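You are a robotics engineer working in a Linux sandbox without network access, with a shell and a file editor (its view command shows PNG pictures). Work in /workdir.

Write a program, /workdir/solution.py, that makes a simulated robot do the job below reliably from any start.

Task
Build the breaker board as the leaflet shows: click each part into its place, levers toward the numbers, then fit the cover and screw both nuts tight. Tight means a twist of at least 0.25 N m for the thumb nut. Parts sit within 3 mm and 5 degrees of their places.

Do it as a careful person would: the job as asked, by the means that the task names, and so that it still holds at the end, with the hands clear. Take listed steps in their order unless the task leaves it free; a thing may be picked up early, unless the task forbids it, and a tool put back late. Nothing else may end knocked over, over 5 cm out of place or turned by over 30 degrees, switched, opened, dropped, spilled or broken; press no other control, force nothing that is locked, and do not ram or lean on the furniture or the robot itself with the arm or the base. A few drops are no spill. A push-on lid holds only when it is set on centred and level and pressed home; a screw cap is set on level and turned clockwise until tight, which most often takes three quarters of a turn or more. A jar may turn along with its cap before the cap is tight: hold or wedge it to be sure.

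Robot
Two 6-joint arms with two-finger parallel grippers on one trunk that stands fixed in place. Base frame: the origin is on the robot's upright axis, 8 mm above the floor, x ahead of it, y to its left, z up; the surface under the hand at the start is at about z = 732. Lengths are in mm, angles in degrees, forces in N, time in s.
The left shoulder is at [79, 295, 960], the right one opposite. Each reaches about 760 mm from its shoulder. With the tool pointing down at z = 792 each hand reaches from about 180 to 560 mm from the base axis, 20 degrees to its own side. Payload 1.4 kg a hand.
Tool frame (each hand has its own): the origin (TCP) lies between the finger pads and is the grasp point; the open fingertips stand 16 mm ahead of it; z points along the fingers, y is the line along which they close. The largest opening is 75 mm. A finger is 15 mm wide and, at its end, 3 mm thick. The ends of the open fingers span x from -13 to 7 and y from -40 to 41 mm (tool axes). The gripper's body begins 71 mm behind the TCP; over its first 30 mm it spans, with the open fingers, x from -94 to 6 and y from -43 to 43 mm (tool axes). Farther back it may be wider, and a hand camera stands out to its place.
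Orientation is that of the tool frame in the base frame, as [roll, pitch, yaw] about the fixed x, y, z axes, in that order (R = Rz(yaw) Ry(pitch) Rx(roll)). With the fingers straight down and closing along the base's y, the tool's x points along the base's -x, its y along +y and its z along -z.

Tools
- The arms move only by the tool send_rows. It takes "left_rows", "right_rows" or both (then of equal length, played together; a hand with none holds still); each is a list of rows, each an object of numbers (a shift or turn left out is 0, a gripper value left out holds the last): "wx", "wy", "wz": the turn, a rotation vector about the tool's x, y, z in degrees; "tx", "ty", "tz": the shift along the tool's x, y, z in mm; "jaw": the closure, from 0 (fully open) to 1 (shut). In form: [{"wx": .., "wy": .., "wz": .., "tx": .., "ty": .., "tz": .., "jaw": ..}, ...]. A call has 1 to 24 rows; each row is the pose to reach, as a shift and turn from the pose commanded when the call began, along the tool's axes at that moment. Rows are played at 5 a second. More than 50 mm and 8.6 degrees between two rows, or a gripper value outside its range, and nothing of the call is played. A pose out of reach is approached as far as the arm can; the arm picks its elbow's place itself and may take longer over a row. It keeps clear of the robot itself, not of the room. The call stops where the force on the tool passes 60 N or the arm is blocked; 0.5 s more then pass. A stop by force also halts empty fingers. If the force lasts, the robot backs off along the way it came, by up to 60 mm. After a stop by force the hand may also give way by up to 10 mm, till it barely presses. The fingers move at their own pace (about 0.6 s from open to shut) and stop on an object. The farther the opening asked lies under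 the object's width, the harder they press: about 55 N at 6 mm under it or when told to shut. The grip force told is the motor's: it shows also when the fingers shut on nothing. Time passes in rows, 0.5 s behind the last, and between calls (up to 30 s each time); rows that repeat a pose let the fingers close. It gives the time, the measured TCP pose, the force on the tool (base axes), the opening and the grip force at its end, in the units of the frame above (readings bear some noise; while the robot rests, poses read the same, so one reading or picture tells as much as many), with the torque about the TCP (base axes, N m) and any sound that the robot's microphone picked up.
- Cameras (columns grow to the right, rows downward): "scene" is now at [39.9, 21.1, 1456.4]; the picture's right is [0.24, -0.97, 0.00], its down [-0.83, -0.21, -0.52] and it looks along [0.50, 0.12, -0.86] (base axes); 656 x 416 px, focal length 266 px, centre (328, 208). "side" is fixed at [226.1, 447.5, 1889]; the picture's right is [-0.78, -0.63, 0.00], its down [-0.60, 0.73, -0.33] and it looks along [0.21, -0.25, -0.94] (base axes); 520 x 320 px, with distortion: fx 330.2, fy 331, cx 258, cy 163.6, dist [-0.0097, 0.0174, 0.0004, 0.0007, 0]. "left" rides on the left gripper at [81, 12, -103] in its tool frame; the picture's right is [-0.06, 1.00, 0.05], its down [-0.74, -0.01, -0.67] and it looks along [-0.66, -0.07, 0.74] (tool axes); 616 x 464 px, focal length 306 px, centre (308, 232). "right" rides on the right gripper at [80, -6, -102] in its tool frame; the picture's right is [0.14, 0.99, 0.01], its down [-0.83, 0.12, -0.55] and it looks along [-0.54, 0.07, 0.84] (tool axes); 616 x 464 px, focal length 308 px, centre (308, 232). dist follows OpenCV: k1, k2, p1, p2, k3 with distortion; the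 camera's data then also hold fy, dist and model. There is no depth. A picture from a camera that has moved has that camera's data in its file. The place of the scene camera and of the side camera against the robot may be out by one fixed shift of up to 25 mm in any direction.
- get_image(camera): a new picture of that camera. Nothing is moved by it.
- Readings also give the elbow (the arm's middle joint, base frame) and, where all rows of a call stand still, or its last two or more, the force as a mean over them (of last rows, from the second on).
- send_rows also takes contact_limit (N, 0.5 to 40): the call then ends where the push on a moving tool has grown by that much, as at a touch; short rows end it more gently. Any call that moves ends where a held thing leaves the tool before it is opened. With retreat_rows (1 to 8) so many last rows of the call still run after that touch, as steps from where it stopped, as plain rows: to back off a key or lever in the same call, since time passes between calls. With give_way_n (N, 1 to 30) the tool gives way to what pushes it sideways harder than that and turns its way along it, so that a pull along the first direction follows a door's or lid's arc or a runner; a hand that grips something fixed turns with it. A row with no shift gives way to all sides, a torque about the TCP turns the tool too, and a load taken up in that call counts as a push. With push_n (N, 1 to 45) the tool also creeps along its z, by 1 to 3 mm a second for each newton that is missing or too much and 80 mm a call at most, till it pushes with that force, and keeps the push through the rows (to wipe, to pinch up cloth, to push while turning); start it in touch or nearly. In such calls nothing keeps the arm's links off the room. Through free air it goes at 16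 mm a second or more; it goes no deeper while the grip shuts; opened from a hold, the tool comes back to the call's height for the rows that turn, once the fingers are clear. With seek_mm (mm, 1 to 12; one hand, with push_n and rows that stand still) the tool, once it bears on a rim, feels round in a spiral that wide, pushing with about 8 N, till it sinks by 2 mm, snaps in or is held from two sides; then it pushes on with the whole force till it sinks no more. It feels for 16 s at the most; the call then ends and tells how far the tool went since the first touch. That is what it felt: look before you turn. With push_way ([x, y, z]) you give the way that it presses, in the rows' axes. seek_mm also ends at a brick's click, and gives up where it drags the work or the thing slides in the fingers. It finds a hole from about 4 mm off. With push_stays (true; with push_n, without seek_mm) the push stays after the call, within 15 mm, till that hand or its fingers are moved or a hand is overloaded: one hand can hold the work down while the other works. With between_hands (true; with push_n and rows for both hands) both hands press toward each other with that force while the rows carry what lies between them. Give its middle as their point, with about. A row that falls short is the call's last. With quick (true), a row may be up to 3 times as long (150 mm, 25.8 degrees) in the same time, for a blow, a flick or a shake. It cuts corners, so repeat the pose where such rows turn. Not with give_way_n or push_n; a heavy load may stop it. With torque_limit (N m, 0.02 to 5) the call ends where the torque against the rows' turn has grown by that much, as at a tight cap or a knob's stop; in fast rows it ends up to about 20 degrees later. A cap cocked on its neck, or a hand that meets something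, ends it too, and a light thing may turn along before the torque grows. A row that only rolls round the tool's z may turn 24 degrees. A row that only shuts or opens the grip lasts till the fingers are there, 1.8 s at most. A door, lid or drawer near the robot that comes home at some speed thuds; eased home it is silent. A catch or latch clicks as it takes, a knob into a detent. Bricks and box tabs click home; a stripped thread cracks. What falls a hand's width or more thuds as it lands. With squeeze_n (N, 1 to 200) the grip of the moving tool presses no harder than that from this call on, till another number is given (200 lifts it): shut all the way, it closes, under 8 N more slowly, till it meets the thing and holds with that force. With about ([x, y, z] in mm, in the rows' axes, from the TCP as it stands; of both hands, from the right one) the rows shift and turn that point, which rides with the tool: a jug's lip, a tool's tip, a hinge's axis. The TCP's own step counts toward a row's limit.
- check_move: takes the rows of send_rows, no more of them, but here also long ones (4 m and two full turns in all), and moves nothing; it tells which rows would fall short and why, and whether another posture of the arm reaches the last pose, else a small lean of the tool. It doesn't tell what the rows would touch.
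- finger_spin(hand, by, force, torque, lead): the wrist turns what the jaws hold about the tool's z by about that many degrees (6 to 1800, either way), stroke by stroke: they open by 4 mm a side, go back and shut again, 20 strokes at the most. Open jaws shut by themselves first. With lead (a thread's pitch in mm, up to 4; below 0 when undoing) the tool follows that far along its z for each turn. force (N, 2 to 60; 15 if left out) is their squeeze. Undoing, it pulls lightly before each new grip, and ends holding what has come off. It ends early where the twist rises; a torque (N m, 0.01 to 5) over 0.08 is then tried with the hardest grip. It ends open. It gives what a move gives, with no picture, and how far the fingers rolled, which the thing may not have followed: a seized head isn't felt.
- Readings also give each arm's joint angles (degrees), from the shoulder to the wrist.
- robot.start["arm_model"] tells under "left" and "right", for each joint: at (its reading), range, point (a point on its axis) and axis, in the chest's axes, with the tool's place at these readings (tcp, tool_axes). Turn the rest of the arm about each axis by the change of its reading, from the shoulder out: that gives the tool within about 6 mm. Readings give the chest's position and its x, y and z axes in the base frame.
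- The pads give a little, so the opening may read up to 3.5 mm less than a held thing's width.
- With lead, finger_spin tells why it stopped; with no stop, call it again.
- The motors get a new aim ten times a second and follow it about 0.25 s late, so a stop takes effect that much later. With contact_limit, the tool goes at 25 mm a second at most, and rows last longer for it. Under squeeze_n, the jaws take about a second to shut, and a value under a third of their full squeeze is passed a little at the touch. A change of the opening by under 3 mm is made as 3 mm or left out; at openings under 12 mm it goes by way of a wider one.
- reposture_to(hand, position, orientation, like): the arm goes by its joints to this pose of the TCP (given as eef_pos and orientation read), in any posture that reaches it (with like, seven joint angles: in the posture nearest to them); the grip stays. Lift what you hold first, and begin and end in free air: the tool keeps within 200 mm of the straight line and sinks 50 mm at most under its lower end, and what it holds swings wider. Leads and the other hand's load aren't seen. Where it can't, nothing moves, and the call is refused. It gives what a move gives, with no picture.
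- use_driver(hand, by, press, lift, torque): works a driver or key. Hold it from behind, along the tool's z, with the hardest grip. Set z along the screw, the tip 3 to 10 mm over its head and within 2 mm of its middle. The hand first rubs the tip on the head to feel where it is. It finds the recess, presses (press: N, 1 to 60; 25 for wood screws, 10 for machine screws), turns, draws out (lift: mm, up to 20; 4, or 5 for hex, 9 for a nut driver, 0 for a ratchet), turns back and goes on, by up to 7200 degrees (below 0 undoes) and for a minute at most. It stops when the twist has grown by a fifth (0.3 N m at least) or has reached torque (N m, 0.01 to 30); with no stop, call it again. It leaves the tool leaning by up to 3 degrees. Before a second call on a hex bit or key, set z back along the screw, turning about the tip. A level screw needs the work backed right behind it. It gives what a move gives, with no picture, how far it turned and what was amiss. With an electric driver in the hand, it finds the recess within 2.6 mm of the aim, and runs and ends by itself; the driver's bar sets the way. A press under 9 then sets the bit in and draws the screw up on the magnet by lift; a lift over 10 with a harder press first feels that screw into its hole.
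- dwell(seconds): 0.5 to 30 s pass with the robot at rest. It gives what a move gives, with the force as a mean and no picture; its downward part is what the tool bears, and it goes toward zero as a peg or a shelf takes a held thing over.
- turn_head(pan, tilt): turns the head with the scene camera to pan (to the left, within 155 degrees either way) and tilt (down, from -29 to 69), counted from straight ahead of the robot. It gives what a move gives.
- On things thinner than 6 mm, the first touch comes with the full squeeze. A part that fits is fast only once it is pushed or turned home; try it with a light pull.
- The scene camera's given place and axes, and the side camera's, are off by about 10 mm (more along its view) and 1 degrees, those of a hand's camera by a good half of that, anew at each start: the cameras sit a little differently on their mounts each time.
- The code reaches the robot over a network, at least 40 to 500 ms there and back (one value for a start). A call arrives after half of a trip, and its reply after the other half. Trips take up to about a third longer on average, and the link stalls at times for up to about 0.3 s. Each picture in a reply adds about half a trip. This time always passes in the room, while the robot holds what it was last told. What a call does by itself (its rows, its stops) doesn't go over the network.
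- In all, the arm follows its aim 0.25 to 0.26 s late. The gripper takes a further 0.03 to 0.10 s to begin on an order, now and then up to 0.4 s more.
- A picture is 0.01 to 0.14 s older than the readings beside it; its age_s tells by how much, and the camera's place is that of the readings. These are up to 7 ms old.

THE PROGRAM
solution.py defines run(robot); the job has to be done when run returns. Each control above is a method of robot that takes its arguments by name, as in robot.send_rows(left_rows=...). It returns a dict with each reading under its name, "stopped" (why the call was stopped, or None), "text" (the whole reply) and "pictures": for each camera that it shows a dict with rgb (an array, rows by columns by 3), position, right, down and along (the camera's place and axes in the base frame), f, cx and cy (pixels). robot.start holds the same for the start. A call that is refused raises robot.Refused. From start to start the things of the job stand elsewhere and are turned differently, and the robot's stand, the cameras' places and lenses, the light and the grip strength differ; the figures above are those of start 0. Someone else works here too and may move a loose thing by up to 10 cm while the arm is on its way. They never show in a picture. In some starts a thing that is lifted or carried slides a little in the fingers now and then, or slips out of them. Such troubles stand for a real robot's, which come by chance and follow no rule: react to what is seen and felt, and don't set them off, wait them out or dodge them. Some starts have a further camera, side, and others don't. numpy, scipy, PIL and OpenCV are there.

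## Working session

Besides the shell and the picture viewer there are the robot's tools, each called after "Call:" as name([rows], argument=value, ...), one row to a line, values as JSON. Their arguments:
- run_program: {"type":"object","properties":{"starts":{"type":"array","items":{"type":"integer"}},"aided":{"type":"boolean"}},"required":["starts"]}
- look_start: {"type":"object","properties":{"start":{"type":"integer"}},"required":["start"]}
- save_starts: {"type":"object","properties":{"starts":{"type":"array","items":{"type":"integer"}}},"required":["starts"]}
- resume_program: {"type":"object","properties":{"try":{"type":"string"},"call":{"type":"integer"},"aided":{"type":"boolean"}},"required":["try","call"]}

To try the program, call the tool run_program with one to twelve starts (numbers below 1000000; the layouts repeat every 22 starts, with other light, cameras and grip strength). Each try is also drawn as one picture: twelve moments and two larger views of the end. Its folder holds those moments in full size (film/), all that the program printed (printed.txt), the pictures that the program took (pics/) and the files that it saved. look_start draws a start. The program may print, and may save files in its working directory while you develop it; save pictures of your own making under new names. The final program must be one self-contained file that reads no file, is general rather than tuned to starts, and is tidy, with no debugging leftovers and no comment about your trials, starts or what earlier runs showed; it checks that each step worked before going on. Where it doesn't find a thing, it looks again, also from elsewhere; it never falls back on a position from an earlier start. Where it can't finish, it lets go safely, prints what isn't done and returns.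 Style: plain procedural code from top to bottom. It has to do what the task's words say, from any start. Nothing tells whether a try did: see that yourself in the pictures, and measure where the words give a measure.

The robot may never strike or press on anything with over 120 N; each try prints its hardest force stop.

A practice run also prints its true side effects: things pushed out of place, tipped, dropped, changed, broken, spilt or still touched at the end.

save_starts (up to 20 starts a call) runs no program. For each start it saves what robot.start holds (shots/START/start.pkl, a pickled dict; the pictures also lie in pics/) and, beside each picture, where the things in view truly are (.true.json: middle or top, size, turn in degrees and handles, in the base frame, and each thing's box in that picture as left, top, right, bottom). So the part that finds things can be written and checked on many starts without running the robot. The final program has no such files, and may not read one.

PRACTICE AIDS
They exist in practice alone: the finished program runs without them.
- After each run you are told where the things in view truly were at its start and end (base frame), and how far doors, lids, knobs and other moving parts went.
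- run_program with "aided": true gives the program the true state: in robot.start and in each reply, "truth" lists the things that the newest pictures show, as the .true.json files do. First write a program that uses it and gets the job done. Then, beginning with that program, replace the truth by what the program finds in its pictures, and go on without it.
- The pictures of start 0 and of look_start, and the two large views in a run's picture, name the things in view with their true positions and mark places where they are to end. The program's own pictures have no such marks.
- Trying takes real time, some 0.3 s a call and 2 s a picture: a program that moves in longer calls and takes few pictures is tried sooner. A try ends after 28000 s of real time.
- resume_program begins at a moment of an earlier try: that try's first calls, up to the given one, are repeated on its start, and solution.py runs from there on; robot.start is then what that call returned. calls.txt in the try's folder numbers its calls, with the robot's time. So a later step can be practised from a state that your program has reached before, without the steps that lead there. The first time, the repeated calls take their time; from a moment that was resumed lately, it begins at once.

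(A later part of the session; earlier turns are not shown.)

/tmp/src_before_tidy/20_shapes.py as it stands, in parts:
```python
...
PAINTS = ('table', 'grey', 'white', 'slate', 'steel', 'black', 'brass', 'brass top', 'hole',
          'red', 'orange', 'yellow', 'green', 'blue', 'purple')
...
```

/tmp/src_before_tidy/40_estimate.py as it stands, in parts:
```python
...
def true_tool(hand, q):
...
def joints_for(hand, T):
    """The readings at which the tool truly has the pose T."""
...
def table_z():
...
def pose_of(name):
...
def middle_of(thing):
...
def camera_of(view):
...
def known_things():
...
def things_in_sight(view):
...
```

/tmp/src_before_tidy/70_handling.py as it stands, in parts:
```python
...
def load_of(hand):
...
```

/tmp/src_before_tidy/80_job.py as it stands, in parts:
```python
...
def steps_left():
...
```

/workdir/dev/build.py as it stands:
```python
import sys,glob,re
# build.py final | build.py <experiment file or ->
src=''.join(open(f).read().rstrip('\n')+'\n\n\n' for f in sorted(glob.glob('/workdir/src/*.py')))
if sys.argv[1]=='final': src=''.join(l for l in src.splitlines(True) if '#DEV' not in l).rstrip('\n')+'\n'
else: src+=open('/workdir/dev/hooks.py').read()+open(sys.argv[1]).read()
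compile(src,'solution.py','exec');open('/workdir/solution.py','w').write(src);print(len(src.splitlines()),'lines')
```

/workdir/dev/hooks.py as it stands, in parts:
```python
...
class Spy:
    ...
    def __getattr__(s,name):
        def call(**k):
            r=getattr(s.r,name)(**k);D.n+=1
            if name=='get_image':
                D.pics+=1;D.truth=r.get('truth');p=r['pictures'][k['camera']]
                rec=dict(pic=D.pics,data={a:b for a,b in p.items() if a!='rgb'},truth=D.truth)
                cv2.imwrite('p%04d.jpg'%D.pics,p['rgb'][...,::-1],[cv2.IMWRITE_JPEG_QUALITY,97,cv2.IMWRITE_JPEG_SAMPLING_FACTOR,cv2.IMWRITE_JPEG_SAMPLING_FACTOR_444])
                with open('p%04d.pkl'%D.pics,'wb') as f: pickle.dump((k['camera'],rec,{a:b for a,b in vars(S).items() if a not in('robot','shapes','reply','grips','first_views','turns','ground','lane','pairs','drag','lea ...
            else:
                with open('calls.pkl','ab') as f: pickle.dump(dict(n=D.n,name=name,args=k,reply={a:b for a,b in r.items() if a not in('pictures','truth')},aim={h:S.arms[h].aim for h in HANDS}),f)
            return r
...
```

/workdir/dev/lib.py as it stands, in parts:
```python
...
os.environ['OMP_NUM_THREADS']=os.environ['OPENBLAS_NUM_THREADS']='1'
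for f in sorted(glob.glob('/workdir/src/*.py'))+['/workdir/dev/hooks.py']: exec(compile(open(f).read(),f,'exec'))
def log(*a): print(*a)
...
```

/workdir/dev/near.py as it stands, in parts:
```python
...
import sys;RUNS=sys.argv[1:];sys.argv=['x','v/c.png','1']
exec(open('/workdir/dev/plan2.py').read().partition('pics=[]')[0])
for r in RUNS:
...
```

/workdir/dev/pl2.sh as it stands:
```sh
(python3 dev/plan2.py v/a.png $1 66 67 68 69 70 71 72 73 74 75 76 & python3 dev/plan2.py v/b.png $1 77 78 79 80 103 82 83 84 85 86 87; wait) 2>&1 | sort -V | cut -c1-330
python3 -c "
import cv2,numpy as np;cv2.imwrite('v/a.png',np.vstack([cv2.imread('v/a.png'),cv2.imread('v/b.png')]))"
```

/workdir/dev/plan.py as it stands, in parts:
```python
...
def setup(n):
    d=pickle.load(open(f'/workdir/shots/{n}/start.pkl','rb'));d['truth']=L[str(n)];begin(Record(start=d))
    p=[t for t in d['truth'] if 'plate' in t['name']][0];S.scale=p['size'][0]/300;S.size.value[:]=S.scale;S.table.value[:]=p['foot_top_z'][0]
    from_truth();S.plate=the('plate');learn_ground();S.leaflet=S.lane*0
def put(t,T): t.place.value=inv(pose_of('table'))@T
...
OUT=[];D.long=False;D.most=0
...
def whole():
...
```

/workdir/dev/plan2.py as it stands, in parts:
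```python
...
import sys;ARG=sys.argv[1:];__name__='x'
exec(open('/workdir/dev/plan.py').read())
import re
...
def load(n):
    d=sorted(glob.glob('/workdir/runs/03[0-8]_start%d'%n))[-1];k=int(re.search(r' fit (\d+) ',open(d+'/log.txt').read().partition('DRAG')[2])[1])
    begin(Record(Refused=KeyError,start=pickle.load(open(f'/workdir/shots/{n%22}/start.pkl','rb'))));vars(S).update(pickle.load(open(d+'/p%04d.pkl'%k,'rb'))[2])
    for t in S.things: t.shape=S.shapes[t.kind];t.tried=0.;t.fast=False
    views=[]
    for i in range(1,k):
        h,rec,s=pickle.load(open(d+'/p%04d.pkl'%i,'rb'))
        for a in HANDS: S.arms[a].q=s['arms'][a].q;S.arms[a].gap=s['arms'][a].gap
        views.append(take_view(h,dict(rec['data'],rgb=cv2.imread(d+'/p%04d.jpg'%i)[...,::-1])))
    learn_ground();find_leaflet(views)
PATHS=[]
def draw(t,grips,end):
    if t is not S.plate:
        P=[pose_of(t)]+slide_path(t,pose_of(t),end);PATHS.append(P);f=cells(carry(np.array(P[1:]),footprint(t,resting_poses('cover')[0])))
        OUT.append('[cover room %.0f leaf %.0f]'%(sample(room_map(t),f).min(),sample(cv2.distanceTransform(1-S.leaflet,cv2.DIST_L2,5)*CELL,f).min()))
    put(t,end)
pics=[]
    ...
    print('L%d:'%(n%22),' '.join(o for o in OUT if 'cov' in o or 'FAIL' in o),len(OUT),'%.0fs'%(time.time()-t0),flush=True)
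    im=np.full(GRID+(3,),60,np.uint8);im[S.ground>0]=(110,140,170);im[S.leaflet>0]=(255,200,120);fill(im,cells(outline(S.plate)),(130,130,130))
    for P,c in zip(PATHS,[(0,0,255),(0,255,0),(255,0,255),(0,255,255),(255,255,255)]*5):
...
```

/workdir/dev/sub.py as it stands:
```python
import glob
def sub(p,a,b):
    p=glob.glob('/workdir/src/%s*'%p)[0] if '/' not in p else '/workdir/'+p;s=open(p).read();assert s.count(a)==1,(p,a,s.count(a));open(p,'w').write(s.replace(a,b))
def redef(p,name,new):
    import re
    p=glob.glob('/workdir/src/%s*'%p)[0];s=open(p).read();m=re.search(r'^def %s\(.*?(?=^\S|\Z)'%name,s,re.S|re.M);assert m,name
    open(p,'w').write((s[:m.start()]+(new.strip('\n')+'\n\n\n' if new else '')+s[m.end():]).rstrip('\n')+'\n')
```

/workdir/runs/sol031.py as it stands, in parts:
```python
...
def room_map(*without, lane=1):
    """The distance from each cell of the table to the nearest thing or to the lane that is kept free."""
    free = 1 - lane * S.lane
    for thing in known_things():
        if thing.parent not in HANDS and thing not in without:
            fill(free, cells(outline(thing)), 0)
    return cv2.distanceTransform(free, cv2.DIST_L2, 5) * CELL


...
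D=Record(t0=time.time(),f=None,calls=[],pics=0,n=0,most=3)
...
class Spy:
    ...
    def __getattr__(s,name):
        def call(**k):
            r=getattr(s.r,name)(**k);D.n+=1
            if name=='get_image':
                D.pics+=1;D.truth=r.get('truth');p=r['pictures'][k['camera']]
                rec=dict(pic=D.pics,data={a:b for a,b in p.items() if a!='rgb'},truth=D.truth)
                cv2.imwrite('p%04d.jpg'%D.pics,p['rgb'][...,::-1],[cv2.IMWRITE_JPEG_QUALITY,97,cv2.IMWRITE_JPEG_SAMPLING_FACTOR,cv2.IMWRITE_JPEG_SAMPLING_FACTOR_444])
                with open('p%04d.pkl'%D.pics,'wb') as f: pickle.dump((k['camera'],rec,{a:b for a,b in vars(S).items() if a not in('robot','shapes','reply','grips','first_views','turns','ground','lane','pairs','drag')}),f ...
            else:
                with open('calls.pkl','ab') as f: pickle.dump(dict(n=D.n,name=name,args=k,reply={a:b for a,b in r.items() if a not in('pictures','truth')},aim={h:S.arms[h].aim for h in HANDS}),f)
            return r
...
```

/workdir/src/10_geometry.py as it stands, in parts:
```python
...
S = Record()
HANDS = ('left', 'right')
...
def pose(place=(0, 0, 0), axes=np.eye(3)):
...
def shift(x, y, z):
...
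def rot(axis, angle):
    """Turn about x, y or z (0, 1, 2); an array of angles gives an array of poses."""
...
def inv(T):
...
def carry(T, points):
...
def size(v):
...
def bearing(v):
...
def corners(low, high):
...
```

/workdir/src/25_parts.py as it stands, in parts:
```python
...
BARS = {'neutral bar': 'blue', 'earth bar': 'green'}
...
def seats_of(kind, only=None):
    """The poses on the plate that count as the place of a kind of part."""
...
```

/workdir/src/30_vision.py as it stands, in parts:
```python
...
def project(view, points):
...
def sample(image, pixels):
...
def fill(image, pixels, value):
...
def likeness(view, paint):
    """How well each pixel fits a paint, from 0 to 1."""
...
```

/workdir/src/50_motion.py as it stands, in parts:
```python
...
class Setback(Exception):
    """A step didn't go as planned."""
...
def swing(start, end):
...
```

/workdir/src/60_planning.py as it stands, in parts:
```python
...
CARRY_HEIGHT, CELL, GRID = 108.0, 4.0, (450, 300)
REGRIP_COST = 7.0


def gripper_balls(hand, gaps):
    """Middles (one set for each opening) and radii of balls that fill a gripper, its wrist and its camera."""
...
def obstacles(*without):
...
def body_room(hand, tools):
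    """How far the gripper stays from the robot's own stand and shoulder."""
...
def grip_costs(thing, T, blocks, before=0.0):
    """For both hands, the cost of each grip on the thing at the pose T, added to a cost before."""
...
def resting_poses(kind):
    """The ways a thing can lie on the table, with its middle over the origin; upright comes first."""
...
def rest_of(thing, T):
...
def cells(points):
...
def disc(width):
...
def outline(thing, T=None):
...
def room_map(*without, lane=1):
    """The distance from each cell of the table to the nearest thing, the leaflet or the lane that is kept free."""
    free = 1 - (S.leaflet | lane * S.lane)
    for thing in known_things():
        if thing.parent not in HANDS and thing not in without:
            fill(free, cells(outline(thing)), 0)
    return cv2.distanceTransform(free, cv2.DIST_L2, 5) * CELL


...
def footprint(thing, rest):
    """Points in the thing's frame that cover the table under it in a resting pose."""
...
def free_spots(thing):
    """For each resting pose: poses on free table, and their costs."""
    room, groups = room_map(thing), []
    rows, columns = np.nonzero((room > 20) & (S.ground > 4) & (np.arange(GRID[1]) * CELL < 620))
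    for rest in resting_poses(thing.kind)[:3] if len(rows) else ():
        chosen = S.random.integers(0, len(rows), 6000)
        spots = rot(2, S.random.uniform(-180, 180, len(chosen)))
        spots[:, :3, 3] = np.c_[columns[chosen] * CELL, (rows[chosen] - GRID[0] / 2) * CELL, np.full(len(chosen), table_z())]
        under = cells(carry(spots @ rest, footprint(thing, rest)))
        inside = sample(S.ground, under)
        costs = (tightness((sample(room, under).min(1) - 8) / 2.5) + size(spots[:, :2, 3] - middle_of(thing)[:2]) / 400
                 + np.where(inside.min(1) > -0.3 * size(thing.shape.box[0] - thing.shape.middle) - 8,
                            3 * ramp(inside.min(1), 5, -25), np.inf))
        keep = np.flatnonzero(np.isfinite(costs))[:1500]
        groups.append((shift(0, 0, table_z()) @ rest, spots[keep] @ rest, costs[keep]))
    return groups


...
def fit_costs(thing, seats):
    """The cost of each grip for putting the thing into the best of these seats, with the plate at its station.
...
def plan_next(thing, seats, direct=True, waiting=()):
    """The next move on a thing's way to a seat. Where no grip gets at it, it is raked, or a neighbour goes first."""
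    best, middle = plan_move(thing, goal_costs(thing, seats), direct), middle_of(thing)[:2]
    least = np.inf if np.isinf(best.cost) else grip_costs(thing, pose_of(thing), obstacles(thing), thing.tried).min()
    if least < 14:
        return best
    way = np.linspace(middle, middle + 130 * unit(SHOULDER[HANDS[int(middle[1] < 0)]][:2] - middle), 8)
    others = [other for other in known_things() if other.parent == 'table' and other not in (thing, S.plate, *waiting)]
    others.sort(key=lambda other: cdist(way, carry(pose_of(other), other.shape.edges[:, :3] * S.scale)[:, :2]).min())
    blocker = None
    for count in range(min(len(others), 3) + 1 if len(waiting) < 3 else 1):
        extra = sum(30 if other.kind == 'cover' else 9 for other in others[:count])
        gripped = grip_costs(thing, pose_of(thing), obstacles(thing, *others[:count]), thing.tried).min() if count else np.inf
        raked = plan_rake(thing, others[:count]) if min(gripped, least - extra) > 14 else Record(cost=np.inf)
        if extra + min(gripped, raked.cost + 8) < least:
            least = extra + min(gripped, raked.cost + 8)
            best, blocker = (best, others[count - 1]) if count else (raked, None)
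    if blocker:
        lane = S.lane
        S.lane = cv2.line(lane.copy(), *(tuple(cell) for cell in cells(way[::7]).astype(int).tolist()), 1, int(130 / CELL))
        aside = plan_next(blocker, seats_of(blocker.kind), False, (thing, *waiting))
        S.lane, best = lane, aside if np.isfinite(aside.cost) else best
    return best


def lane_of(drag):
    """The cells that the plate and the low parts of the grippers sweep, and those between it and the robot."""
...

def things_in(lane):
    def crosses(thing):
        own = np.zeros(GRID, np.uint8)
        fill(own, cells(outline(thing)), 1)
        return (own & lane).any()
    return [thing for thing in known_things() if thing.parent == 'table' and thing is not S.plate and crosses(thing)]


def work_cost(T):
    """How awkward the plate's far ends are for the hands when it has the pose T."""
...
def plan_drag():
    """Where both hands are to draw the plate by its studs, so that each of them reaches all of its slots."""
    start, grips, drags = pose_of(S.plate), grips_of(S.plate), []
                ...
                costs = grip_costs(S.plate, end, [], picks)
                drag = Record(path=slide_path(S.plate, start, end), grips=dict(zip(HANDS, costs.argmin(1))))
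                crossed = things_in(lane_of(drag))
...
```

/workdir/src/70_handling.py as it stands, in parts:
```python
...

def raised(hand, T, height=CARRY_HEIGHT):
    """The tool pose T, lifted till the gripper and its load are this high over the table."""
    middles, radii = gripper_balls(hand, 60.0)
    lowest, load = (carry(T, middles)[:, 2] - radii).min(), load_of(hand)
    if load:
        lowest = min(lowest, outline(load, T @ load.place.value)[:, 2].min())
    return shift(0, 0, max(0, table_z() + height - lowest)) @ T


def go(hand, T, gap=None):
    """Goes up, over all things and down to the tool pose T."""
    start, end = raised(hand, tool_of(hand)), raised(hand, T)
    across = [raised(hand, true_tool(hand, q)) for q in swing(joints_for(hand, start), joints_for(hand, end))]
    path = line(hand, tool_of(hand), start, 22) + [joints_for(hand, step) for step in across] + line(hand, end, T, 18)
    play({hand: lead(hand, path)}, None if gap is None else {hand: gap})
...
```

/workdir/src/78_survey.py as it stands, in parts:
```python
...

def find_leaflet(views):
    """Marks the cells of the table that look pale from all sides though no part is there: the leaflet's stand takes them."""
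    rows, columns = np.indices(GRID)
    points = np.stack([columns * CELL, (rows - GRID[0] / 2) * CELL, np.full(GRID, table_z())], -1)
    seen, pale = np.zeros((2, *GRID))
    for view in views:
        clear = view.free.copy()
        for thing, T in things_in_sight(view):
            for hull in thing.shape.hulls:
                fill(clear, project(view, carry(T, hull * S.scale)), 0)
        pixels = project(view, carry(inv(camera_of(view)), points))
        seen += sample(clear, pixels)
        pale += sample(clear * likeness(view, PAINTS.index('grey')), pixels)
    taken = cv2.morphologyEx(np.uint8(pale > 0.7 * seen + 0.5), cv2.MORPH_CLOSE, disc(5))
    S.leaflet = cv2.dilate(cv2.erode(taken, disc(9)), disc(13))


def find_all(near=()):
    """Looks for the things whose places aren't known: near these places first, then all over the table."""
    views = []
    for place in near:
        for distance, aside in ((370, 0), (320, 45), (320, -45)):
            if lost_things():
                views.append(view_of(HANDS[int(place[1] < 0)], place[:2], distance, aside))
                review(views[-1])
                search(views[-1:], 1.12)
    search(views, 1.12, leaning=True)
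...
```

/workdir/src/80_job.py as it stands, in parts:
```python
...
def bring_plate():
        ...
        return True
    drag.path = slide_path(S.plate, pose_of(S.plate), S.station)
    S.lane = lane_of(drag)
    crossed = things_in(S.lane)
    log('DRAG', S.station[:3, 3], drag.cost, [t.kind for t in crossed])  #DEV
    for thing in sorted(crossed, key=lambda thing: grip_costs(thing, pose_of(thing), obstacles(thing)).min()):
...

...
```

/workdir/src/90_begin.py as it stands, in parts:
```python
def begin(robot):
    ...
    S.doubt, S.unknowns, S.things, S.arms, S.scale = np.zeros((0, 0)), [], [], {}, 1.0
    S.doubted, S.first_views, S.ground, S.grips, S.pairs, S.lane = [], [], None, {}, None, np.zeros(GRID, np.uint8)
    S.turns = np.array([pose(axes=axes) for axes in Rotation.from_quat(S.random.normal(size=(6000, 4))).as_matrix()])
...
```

View /workdir/v/a.png

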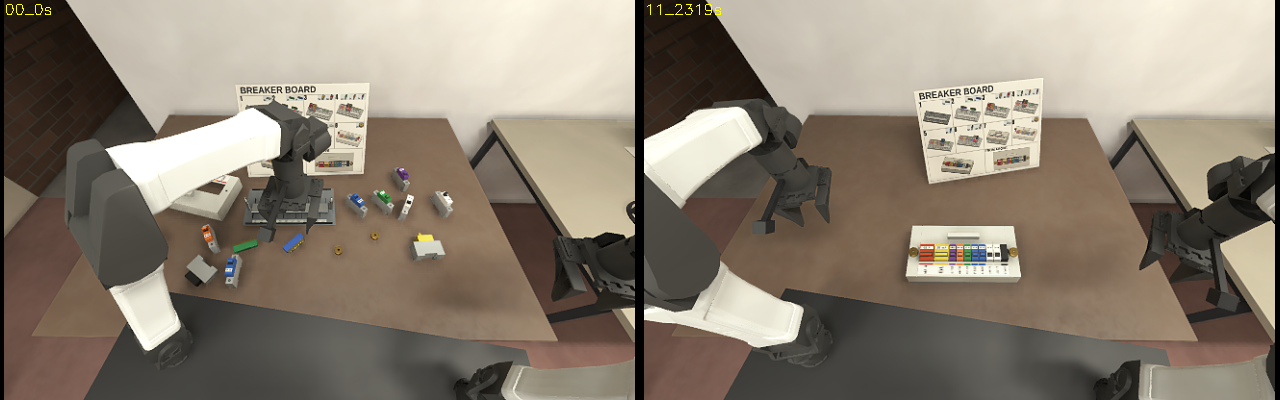

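```bash
cd /workdir && cat > /tmp/ed.py <<'EOF'
exec(open('/workdir/dev/sub.py').read())
redef('78','find_leaflet','''
def find_leaflet(views):
    """Finds the front edge of the leaflet's stand: its patch of the table looks pale from all sides, though no part is there."""
    rows, columns = np.indices(GRID)
    points = np.stack([columns * CELL, (rows - GRID[0] / 2) * CELL, np.full(GRID, table_z())], -1)
    seen, pale = np.zeros((2, *GRID))
    for view in views:
        clear = view.free.copy()
        for thing, T in things_in_sight(view):
            for hull in thing.shape.hulls:
                fill(clear, project(view, carry(T, hull * S.scale)), 0)
        pixels = project(view, carry(inv(camera_of(view)), points))
        seen += sample(clear, pixels)
        pale += sample(clear * likeness(view, PAINTS.index('grey')), pixels)
    taken = (pale > 0.7 * seen + 0.5) & (points[..., 0] > middle_of(S.plate)[0])
    count, labels = cv2.connectedComponents(cv2.morphologyEx(np.uint8(taken), cv2.MORPH_OPEN, disc(5)))
    if count > 1:
        patch = points[labels == 1 + np.bincount(labels.ravel(), pale.ravel())[1:].argmax()]
        turns = rot(2, np.arange(-40, 41))
        x, y = carry(inv(turns), patch).transpose(2, 0, 1)[:2]
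        fronts = np.percentile(x, 1, axis=1)
        near = x < fronts[:, None] + 30
        best = near.sum(1).argmax()
        ends = np.percentile(y[best, near[best]], (1, 99))
        S.leaflet = Record(T=turns[best] @ shift(fronts[best], ends.mean(), table_z()), half=np.ptp(ends) / 2)
''')
sub('60','''    free = 1 - (S.leaflet | lane * S.lane)
''','''    free = 1 - lane * S.lane
    if S.leaflet:
        fill(free, cells(carry(S.leaflet.T, corners((0, -S.leaflet.half, 0), (LEAFLET_DEPTH, S.leaflet.half, 0)))), 0)
''')
sub('60',"REGRIP_COST = 7.0\n","LEAFLET_DEPTH, LEAFLET_SLOPE = 180.0, 0.47\nREGRIP_COST = 7.0\n")
redef('70','raised','''
def raised(hand, T, height=CARRY_HEIGHT):
    """The tool pose T, lifted till the gripper and its load are this high over the table, and drawn back from the leaflet."""
    (middles, radii), load = gripper_balls(hand, 60.0), load_of(hand)
    if load:
        points = carry(load.place.value, np.r_[load.shape.box, load.shape.edges[:, :3]] * S.scale)
        middles, radii = np.r_[middles, points], np.r_[radii, np.zeros(len(points))]
    T = shift(0, 0, max(0, table_z() + height - (carry(T, middles)[:, 2] - radii).min())) @ T
    if S.leaflet:
        x, y, z = carry(inv(S.leaflet.T) @ T, middles).T
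        beside = np.maximum(np.abs(y) - radii - S.leaflet.half - 20, 0)
        T = pose(-S.leaflet.T[:3, 0] * max(0, (x + radii + 25 - LEAFLET_SLOPE * z - 2 * beside).max())) @ T
    return T
''')
sub('90',"S.doubted, S.first_views, S.ground, S.grips, S.pairs, S.lane = [], [], None, {}, None, np.zeros(GRID, np.uint8)",
"S.doubted, S.first_views, S.grips, S.lane = [], [], {}, np.zeros(GRID, np.uint8)\n    S.ground = S.leaflet = S.pairs = None")
sub('dev/hooks.py',"'pairs','drag','leaflet')","'pairs','drag')")
sub('dev/plan.py',";S.leaflet=S.lane*0","")
sub('dev/plan.py',"im[S.leaflet>0]=(255,200,120)","im[room_map(*S.things,lane=0)==0]=(255,200,120)")
sub('dev/plan2.py',"im[S.leaflet>0]=(255,200,120)","im[room_map(*S.things,lane=0)==0]=(255,200,120)")
sub('dev/plan2.py',"cv2.distanceTransform(1-S.leaflet,cv2.DIST_L2,5)*CELL","room_map(*S.things,lane=0)")
EOF
python3 /tmp/ed.py; cat > dev/leaf.py <<'EOF'
import sys;RUNS=sys.argv[1:];sys.argv=['x','v/c.png','1']
exec(open('/workdir/dev/plan2.py').read().partition('pics=[]')[0])
old=cv2.connectedComponents;K=[]
def cc(m): K[:]=[m];return old(m)
cv2.connectedComponents=cc;pics=[]
for n in map(int,RUNS):
    load(n);im=np.full(GRID+(3,),60,np.uint8);im[K[0]>0]=(255,200,120)
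    for t in S.things: fill(im,cells(outline(t)),(200,200,200))
    F=S.leaflet;cv2.polylines(im,[cv2.convexHull(np.int32(cells(carry(F.T,corners((0,-F.half,0),(180,F.half,0))))))],True,(0,0,255))
    im=np.ascontiguousarray(im.transpose(1,0,2)[::-1,::-1][40:180,118:332]);cv2.putText(im,'L%d %.0f'%(n%22,F.half),(3,134),0,.5,(0,255,255));pics.append(im)
pics+=[pics[0]*0]*(-len(pics)%6);cv2.imwrite('v/a.png',np.vstack([np.hstack(pics[i:i+6]) for i in range(0,len(pics),6)]))
EOF
python3 dev/leaf.py 66 67 68 69 70 71 72 73 74 75 76 77 78 79 80 103 82 83 84 85 86 87 2718 64000 777001 123456 31415 999983 880011 500007 123478 4242 90210 55555 102
```

```text
(no output)
```

View /workdir/v/a.png

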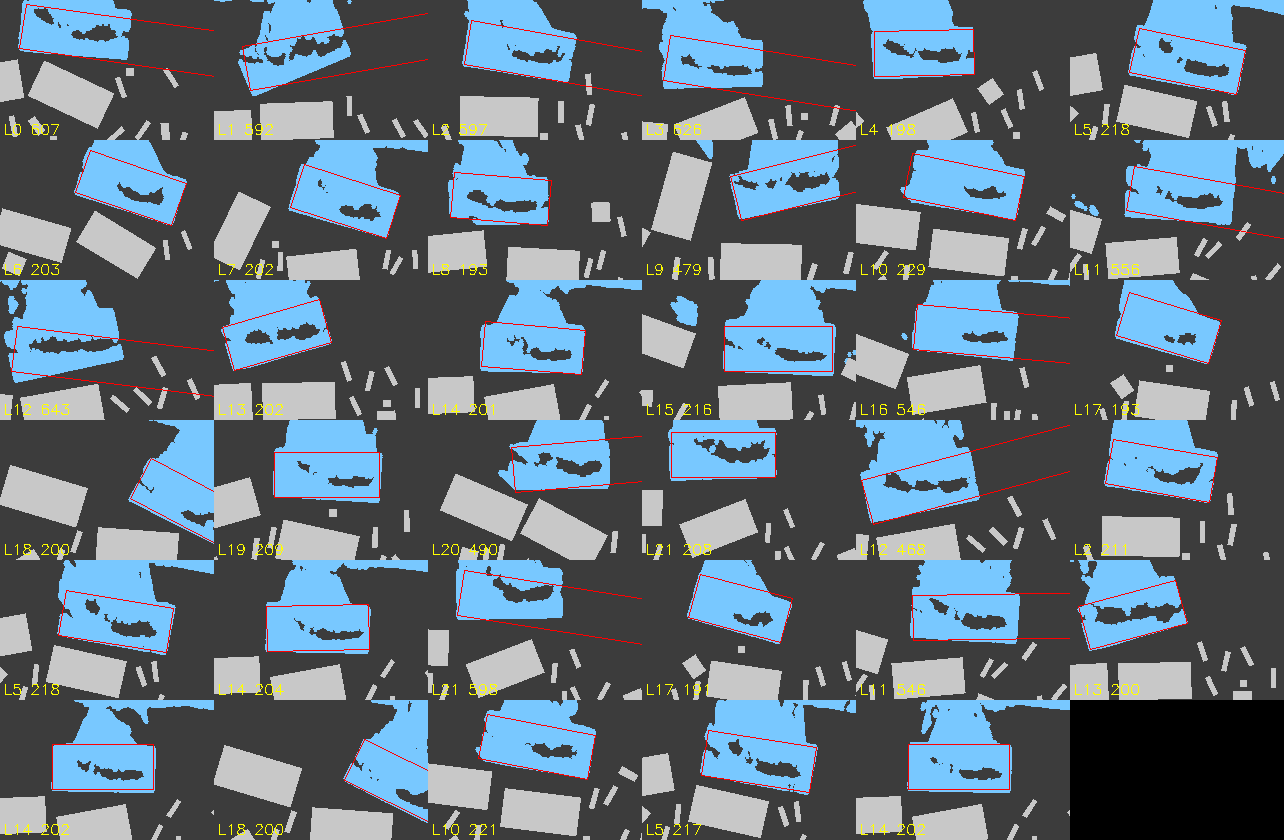

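```bash
cd /workdir && cat > /tmp/ed.py <<'EOF'
exec(open('/workdir/dev/sub.py').read())
redef('78','find_leaflet','''
def pale_patch(views):
    """The points of the table's best-seen patch behind the plate that looks pale from all sides, though no part is there."""
    rows, columns = np.indices(GRID)
    points = np.stack([columns * CELL, (rows - GRID[0] / 2) * CELL, np.full(GRID, table_z())], -1)
    seen, pale = np.zeros((2, *GRID))
    for view in views:
        clear = view.free.copy()
        for thing, T in things_in_sight(view):
            for hull in thing.shape.hulls:
                fill(clear, project(view, carry(T, hull * S.scale)), 0)
        pixels = project(view, carry(inv(camera_of(view)), points))
        seen += sample(clear, pixels)
        pale += sample(clear * likeness(view, PAINTS.index('grey')), pixels)
    pale *= (pale > 0.7 * seen + 0.5) & (points[..., 0] > middle_of(S.plate)[0])
    pale *= size(points - points.reshape(-1, 3)[cv2.GaussianBlur(pale, (0, 0), 100 / CELL).argmax()]) < 350
    labels = cv2.connectedComponents(cv2.morphologyEx(np.uint8(pale > 0), cv2.MORPH_OPEN, disc(5)))[1]
    return points[labels == 1 + np.bincount(labels.ravel(), pale.ravel(), 2)[1:].argmax()]


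def find_leaflet(views):
    """Finds the front edge of the leaflet's stand, which the hands and their loads are to keep off."""
    patch, turns = pale_patch(views), rot(2, np.arange(-40, 41))
    if len(patch):
        x, y, _ = carry(inv(turns), patch).transpose(2, 0, 1)
        fronts = np.percentile(x, 0.5, axis=1)
        best = np.argmax((x < fronts[:, None] + 30).sum(1))
        ends = np.percentile(y[best, x[best] < fronts[best] + 50], (0.5, 99.5))
        S.leaflet = Record(T=turns[best] @ shift(fronts[best], ends.mean(), table_z()), half=np.ptp(ends) / 2)
''')
EOF
python3 /tmp/ed.py; python3 dev/leaf.py 66 67 68 69 70 71 72 73 74 75 76 77 78 79 80 103 82 83 84 85 86 87 2718 64000 777001 123456 31415 999983 880011 500007 123478 4242 90210 55555 102
```

```text
(no output)
```

View /workdir/v/a.png

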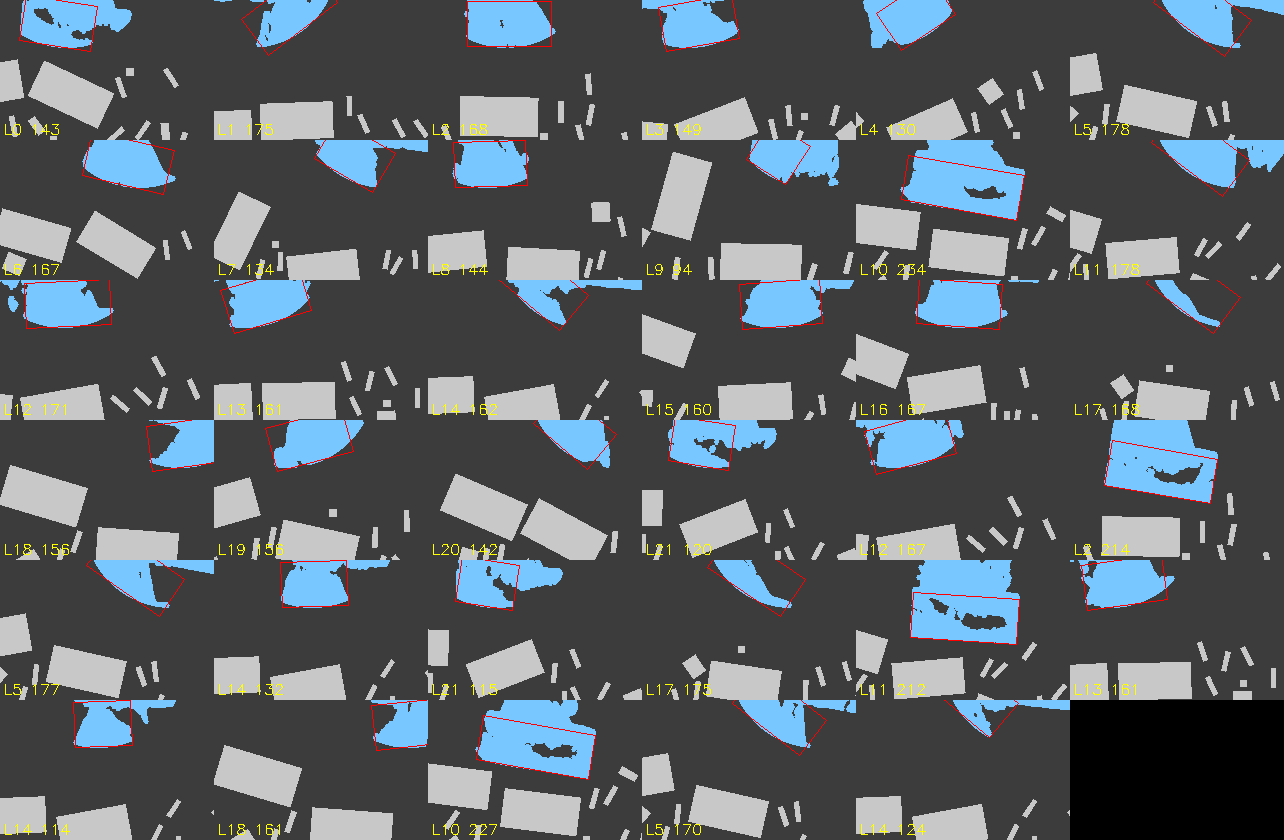

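```bash
cd /workdir && cat > /tmp/ed.py <<'EOF'
exec(open('/workdir/dev/sub.py').read())
sub('78','''    pale *= (pale > 0.7 * seen + 0.5) & (points[..., 0] > middle_of(S.plate)[0])
    pale *= size(points - points.reshape(-1, 3)[cv2.GaussianBlur(pale, (0, 0), 100 / CELL).argmax()]) < 350
''','''    away = points - middle_of(S.plate)
    pale *= (pale > 0.7 * seen + 0.5) & (away[..., 0] > 0) & (size(away) < 560)
''')
sub('78',"The points of the table's best-seen patch behind the plate that looks pale","The points of the largest patch of the table behind the plate that looks pale")
EOF
python3 /tmp/ed.py; python3 dev/leaf.py 66 67 68 69 70 71 72 73 74 75 76 77 78 79 80 103 82 83 84 85 86 87 2718 64000 777001 123456 31415 999983 880011 500007 123478 4242 90210 55555 102
```

```text
(no output)
```

View /workdir/v/a.png

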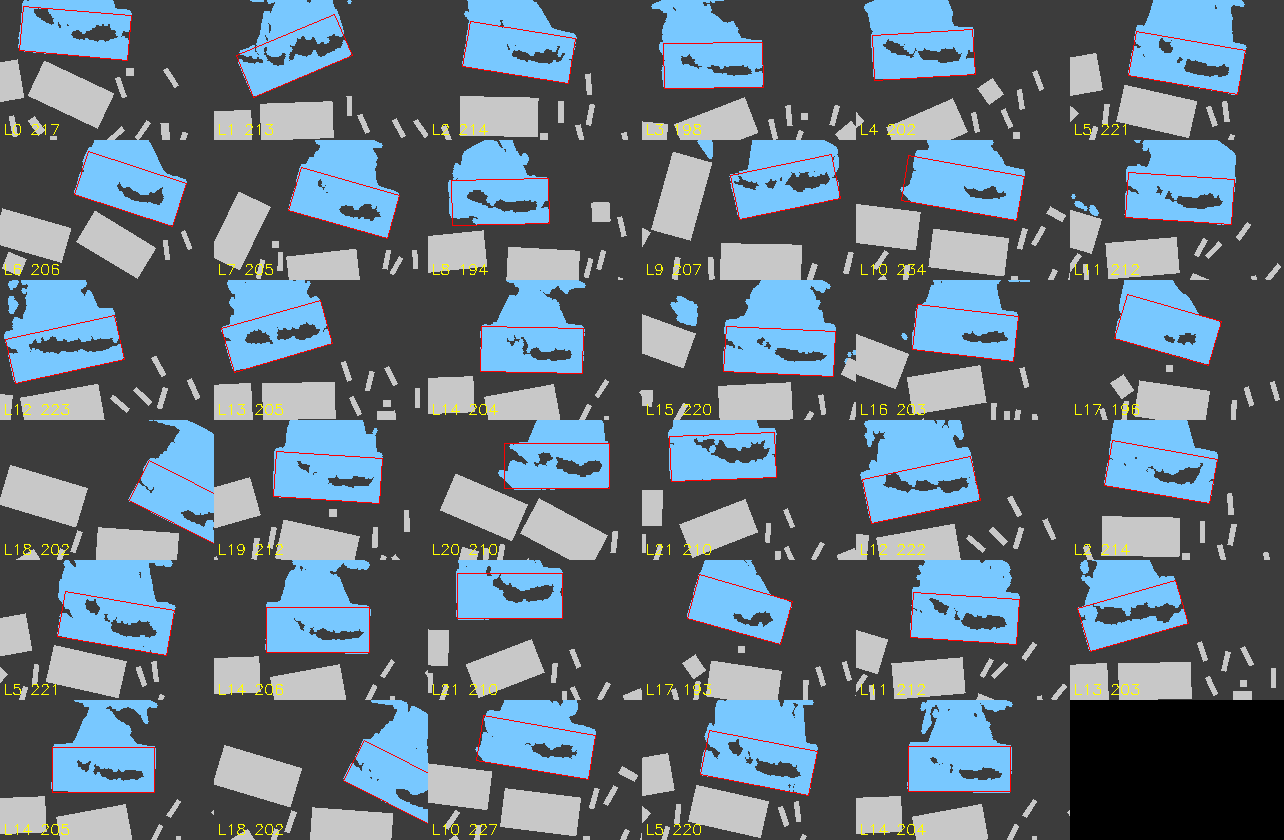

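```bash
cd /workdir; cat > /tmp/ed.py <<'EOF'
exec(open('/workdir/dev/sub.py').read())
sub('60',"""int(130 / CELL))
""","""int(130 / CELL))
        fill(S.lane, cells(outline(blocker)), 1)
""")
redef('60','things_in','''
def things_in(lane):
    """The loose things in a lane; the cover, which can't topple, may be grazed."""
    def crosses(thing):
        own = np.zeros(GRID, np.uint8)
        fill(own, cells(outline(thing)), 1)
        return (cv2.erode(own, disc(11 if thing.kind == 'cover' else 1)) & lane).any()
    return [thing for thing in known_things() if thing.parent == 'table' and thing is not S.plate and crosses(thing)]
''')
sub('80',"""    S.lane = lane_of(drag)
    crossed = things_in(S.lane)
""","""    S.lane, drag.moves = lane_of(drag), drag.moves + 1
    crossed = things_in(S.lane) if drag.moves < 20 else []
""")
sub('60',"grips=dict(zip(HANDS, costs.argmin(1))))","grips=dict(zip(HANDS, costs.argmin(1))), moves=0)")
EOF
python3 /tmp/ed.py; time bash dev/pl2.sh 1
```

```text
L0: cov>l53:21 [cover room 59 leaf 59] 34 22s
L1: cov>l0:18 [cover room 25 leaf 41] 35 23s
L2: cov>l53:35 [cover room 7 leaf 17] cov>l38:20 [cover room 21 leaf 98] cov!l8:10 35 22s
L3: cov>l15:15 [cover room 73 leaf 151] 34 23s
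L4: cov>l30:21 [cover room 50 leaf 132] cov!l15:10 34 23s
L5: cov>l53:26 [cover room 62 leaf 74] 31 21s
L6: cov>l53:28 [cover room 9 leaf 94] cov!r23:10 34 23s
L7: cov>l52:27 [cover room 44 leaf 73] cov!l0:12 36 23s
L8: cov>l45:20 [cover room 36 leaf 36] cov!l15:11 34 26s
L9: cov>l67:33 [cover room 48 leaf 66] 34 24s
L10: cov>l52:21 [cover room 18 leaf 49] 32 26s
L11: cov>l45:25 [cover room 55 leaf 94] cov!l23:13 33 19s
L12:  33 24s
L13: cov>l37:20 [cover room 14 leaf 63] 33 21s
L14: cov>l37:19 [cover room 41 leaf 41] 32 20s
L15: cov~l60:10 cov>l45:19 [cover room 31 leaf 108] 34 24s
L16: cov>l53:25 [cover room 31 leaf 39] cov!l23:11 34 25s
L17: cov>l23:17 [cover room 73 leaf 231] 31 29s
L18: cov>l53:27 [cover room 35 leaf 169] cov!l30:10 32 22s
L19: cov>l53:22 [cover room 55 leaf 55] 32 21s
L20: cov>l45:33 [cover room 35 leaf 35] cov!l30:12 34 26s
L21: cov>l53:31 [cover room 10 leaf 52] cov>l38:19 [cover room 44 leaf 126] 34 26s
real	4m31.425s
user	8m55.284s
sys	0m1.753s
```

```bash
cd /workdir && cat > dev/plan3.py <<'EOF'
# stress test of the planner: noise, shoved things, slips. plan3.py seed0 seed1 starts...
import sys;A=sys.argv[1:];sys.argv=['x','v/c.png','1']
exec(open('/workdir/dev/plan2.py').read().partition('pics=[]')[0])
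PULL=[]
def carried(hand,T):
    t=load_of(hand);a,b=raised(hand,t.origin@inv(t.place.value)),raised(hand,T@inv(t.place.value));F=S.leaflet
    P=[t.origin@inv(t.place.value)]+[true_tool(hand,q) for q in swing(joints_for(hand,a),joints_for(hand,b))]
    X=np.array([raised(hand,p) for p in P]);S.leaflet=None;Y=np.array([raised(hand,p) for p in P]);S.leaflet=F;d=size(X[:,:3,3]-Y[:,:3,3])
    if d.max()>8: PULL.append('%s %.0f/%.0f b%.0f'%(t.kind[:3],d[0],d.max(),body_room(hand,X).min()))
def scatter(t,T,far,rests):
    room=room_map(t,lane=0)
    for _ in range(200):
        rest=rests[R.integers(len(rests))];U=shift(*(carry(T,t.shape.middle*S.scale)[:2]+rot(2,R.uniform(0,360))[:2,0]*R.uniform(20,far)),table_z())@rot(2,R.uniform(0,360) if len(rests)>1 else bearing((T@inv(rest))[:2,0])+R.uniform(-30,30))@rest
        c=cells(carry(U,footprint(t,rest)))
        if sample(room,c).min()>6 and sample(S.ground,c).mean()>-25: t.parent='table';put(t,U);return True
p0,d0,c0=pick,put_down,click_in
def pick(hand,t,grip):
    if R.random()<.04 and scatter(t,pose_of(t),100,[rest_of(t,pose_of(t))]): OUT.append('SHOVED');raise Setback('x')
    t.origin=pose_of(t);p0(hand,t,grip)
    if R.random()<.04 and t.kind!='cover' and scatter(t,t.origin,90,resting_poses(t.kind)): OUT.append('SLIP');raise Setback('x')
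def put_down(hand,spot):
    carried(hand,spot);t=load_of(hand);d0(hand,shift(*R.normal(0,2,2),0)@spot)
def click_in(hand,seat):
    if load_of(hand).kind not in BARS: carried(hand,pose_of(S.plate)@seat)
    return c0(hand,seat)
thread_on=click_in;recover=lambda:None;D.most=9
for seed in range(int(A[0]),int(A[1])):
  for n in map(int,A[2:]):
    load(n);S.random=np.random.default_rng(seed);R=np.random.default_rng(seed*100+n);OUT.clear();PULL.clear();ims.clear();t0=time.time()
    for t in S.things: put(t,shift(*R.normal(0,2,2),0)@pose_of(t))
    whole();bad='FAIL' in OUT[-1];leaf=[o for o in OUT if 'leaf' in o and (int(o.split()[2])<1 or int(o.split()[4][:-1])<5)]
    print(seed,n,'L%d'%(n%22),len(OUT),PULL or '',leaf or '',' '.join(OUT[-26:-14]+OUT[-3:]) if bad else '',flush=True)
    if bad: cv2.imwrite('/tmp/fail_%d_%d.png'%(seed,n),ims[-1])
EOF
rm -f /tmp/fail_*; (python3 dev/plan3.py 2 7 66 67 68 69 70 71 72 73 74 75 76 > /tmp/s1.txt 2>&1 & python3 dev/plan3.py 2 7 77 78 79 80 103 82 83 84 85 86 87 > /tmp/s2.txt 2>&1; wait); cat /tmp/s1.txt /tmp/s2.txt | awk 'NF>4' | sort -k3,3V | cut -c1-330; cat /tmp/s1.txt /tmp/s2.txt | wc -l
```

```text
Still running in the background as job /tmp/bash_jobs.1000/e282d3420a3c (pid 11382).
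```

```bash
cat /tmp/bash_jobs.1000/e282d3420a3c/stdout | tr -d "'" | cut -c1-330
```

```text
4 75 L9 53   blan>l45:33 blan>r45:15 SLIP blan~r2:1 blan~r2:1 blan~r2:1 blan~r2:1 blan~r2:1 blan~r2:1 blan~r2:1 blan~r2:1 blan~r2:1 blan~r2:1 blan~r2:1 FAIL a step is getting nowhere
2 77 L11 54   nut>r0:8 SLIP nut>r7:8 nut>r8:8 nut>r0:8 nut>r0:8 nut>r0:8 nut>r0:8 nut>r8:8 nut>r8:8 nut>r15:9 SHOVED nut>r0:8 nut>r7:8 FAIL a step is getting nowhere
2 78 L12 36 [cov 0/38 b191]  
3 78 L12 32 [cov 0/39 b191]  
4 78 L12 40 [cov 0/43 b191]  
5 78 L12 38 [cov 0/38 b191]  
6 78 L12 34 [cov 0/39 b191]  
6 86 L20 58   blan>l22:31 blan>r45:21 SLIP blan~r5:1 blan~r3:1 blan~r1:1 blan~r3:1 blan~r1:1 blan~r3:1 blan~r1:1 blan~r3:1 blan~r1:1 blan~r1:1 blan~r3:1 FAIL a step is getting nowhere
110
```

```bash
cd /workdir && cat > /tmp/dbg.py <<'EOF'
import sys;B=sys.argv[1:]
src=open('/workdir/dev/plan3.py').read().replace("D.most=9","D.most=9;D.long=True")
exec(src)
k,x=steps_left()[0];print(k,x,[(t.kind,middle_of(t)[:2].round(),pose_of(t)[2,:3].round()) for t in S.things if t.parent=='table' and t.kind in (k,'nut')], pose_of(S.plate)[:2,3],bearing(pose_of(S.plate)[:2,0]))
t=[t for t in S.things if t.parent=='table' and t.kind==k][0];print(fit_costs(t,seats_of(k,x)).min(1))
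EOF
python3 /tmp/dbg.py 2 3 77 | cut -c1-1100 & python3 /tmp/dbg.py 4 5 75 | tail -2; wait; python3 /tmp/dbg.py 6 7 86 | tail -2
```

```text
blanking module 110 [('blanking module', array([ 338., -347.]), array([-0.,  0., -1.])), ('nut', array([ 331., -251.]), array([0., 0., 1.])), ('nut', array([ 633., -670.]), array([-0.,  0.,  1.]))] [355.  -0.] -90.0
[5.01 1.9 ]
2 77 L11 54   nut>r0:8 q[  6  39  17  33   0 -85] at[ 431 -301] to[ 420 -208] SLIP nut>r7:8 q[ 16  37  23  31  -7 -76] at[ 397 -266] to[ 436 -204] nut>r8:8 q[10 41 11 36 -7 85] at[ 438 -206] to[ 420 -280] nut>r0:8 q[-3 37 19 32  0 83] at[ 420 -280] to[ 416 -200] nut>r0:8 q[ 8 39 17 33  0 85] at[ 416 -199] to[ 416 -272] nut>r0:8 q[-2 38 18 32  0 72] at[ 415 -273] to[ 400 -200] nut>r0:8 q[11 40 14 34  0 52] at[ 400 -197] to[ 420 -272] nut>r8:8 q[ 1 37 19 31 -7 80] at[ 420 -271] to[ 420 -200] nut>r8:8 q[13 40 13 31 -5 51] at[ 422 -197] to[ 416 -280] nut>r15:9 q[  3  33  26  20 -11  50] at[ 412 -280] to[ 412 -200] SHOVED nut>r0:8 q[11 39 17 33  0 51] at[ 392 -200] to[ 416 -284] nut>r7:8 q[ 12  35  26  27  -7 -95] at[ 413 -289] to[ 400 -212] FAIL a step is getting nowhere
light breaker 90 [('light breaker', array([ 676., -311.]), array([ 0., -1.,  0.])), ('nut', array([507., 327.]), array([0., 0., 1.])), ('nut', array([ 401., -212.]), array([0., 0., 1.]))] [405.  -0.] -90.0
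[5.54 2.52]
blanking module 110 [('blanking module', array([ 396., -356.]), array([-0.,  0., -1.])), ('nut', array([415., 379.]), array([-0., -0.,  1.])), ('nut', array([ 367., -277.]), array([0., 0., 1.]))] [355. -25.] -100.0
[5.6  1.93]
```

View /tmp/fail_2_77.png

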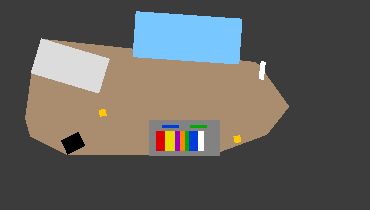

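```bash
cd /workdir && cat > /tmp/ed.py <<'EOF'
exec(open('/workdir/dev/sub.py').read())
sub('60','''    """For each resting pose: poses on free table, and their costs."""
    room, groups = room_map(thing), []
''','''    """For each resting pose: poses on free table, and their costs. Only a module that fell awkwardly is stood on an end."""
    room, rests, groups = room_map(thing), resting_poses(thing.kind), []
    awkward = np.argmax([rest[2, :3] @ pose_of(thing)[2, :3] for rest in rests]) > 2
''')
sub('60',"for rest in resting_poses(thing.kind)[:3] if len(rows) else ():","for rest in rests[:5 if awkward else 3] if len(rows) else ():")
sub('60',"""    least = np.inf if np.isinf(best.cost) else grip_costs(thing, pose_of(thing), obstacles(thing), thing.tried).min()
""","""    easiest = grip_costs(thing, pose_of(thing), obstacles(thing), thing.tried).min()
    least = np.inf if np.isinf(best.cost) else easiest
""")
sub('60',"""thing.tried).min() if count else np.inf
""","""thing.tried).min()
        gripped = gripped if gripped < easiest - 1 else np.inf
""")
EOF
python3 /tmp/ed.py; sed -i "s/' '.join(OUT\[-26:-14\]+OUT\[-3:\]) if bad else ''/' '.join(OUT[-26:-14]+OUT[-3:]) if bad else ' '.join(OUT[-14:])*bool(os.environ.get('V'))/" dev/plan3.py; export V=1; python3 dev/plan3.py 2 3 77 & python3 dev/plan3.py 4 5 75; wait; python3 dev/plan3.py 6 7 86
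```

```text
4 75 L9 40   r6/-7 blan>l45:33 blan>r45:15 SLIP blan>r30:22 blan>r38:11 r-6/15 cov>l67:34 [cover room 54 leaf 68] l0/7 r0/13 nut~r54:8 nut!r30:11 r0/26
2 77 L11 43   SLIP ligb>r38:12 r5/-23 blan>l7:25 blan>l30:18 SHOVED blan>l30:18 l-3/-30 cov>l53:28 [cover room 20 leaf 103] cov!l30:14 l0/30 r0/4 l0/-0
6 86 L20 45   r4/-23 blan>l37:34 blan>r38:16 SLIP blan>r45:22 blan>r38:12 r-6/15 cov>l45:33 [cover room 33 leaf 33] cov>l23:19 [cover room 15 leaf 58] l0/23 l0/0 r0/13
```

```bash
cd /workdir && python3 dev/build.py final && python3 dev/chk.py && cp solution.py /tmp/final_v2.py && md5sum solution.py
```

```text
2385 lines
unused top ['run']
unread fields {'number'}
longest 130 over 130: 0 []
2f4d842e2c257b5d1c905284445fdc9d  solution.py
```

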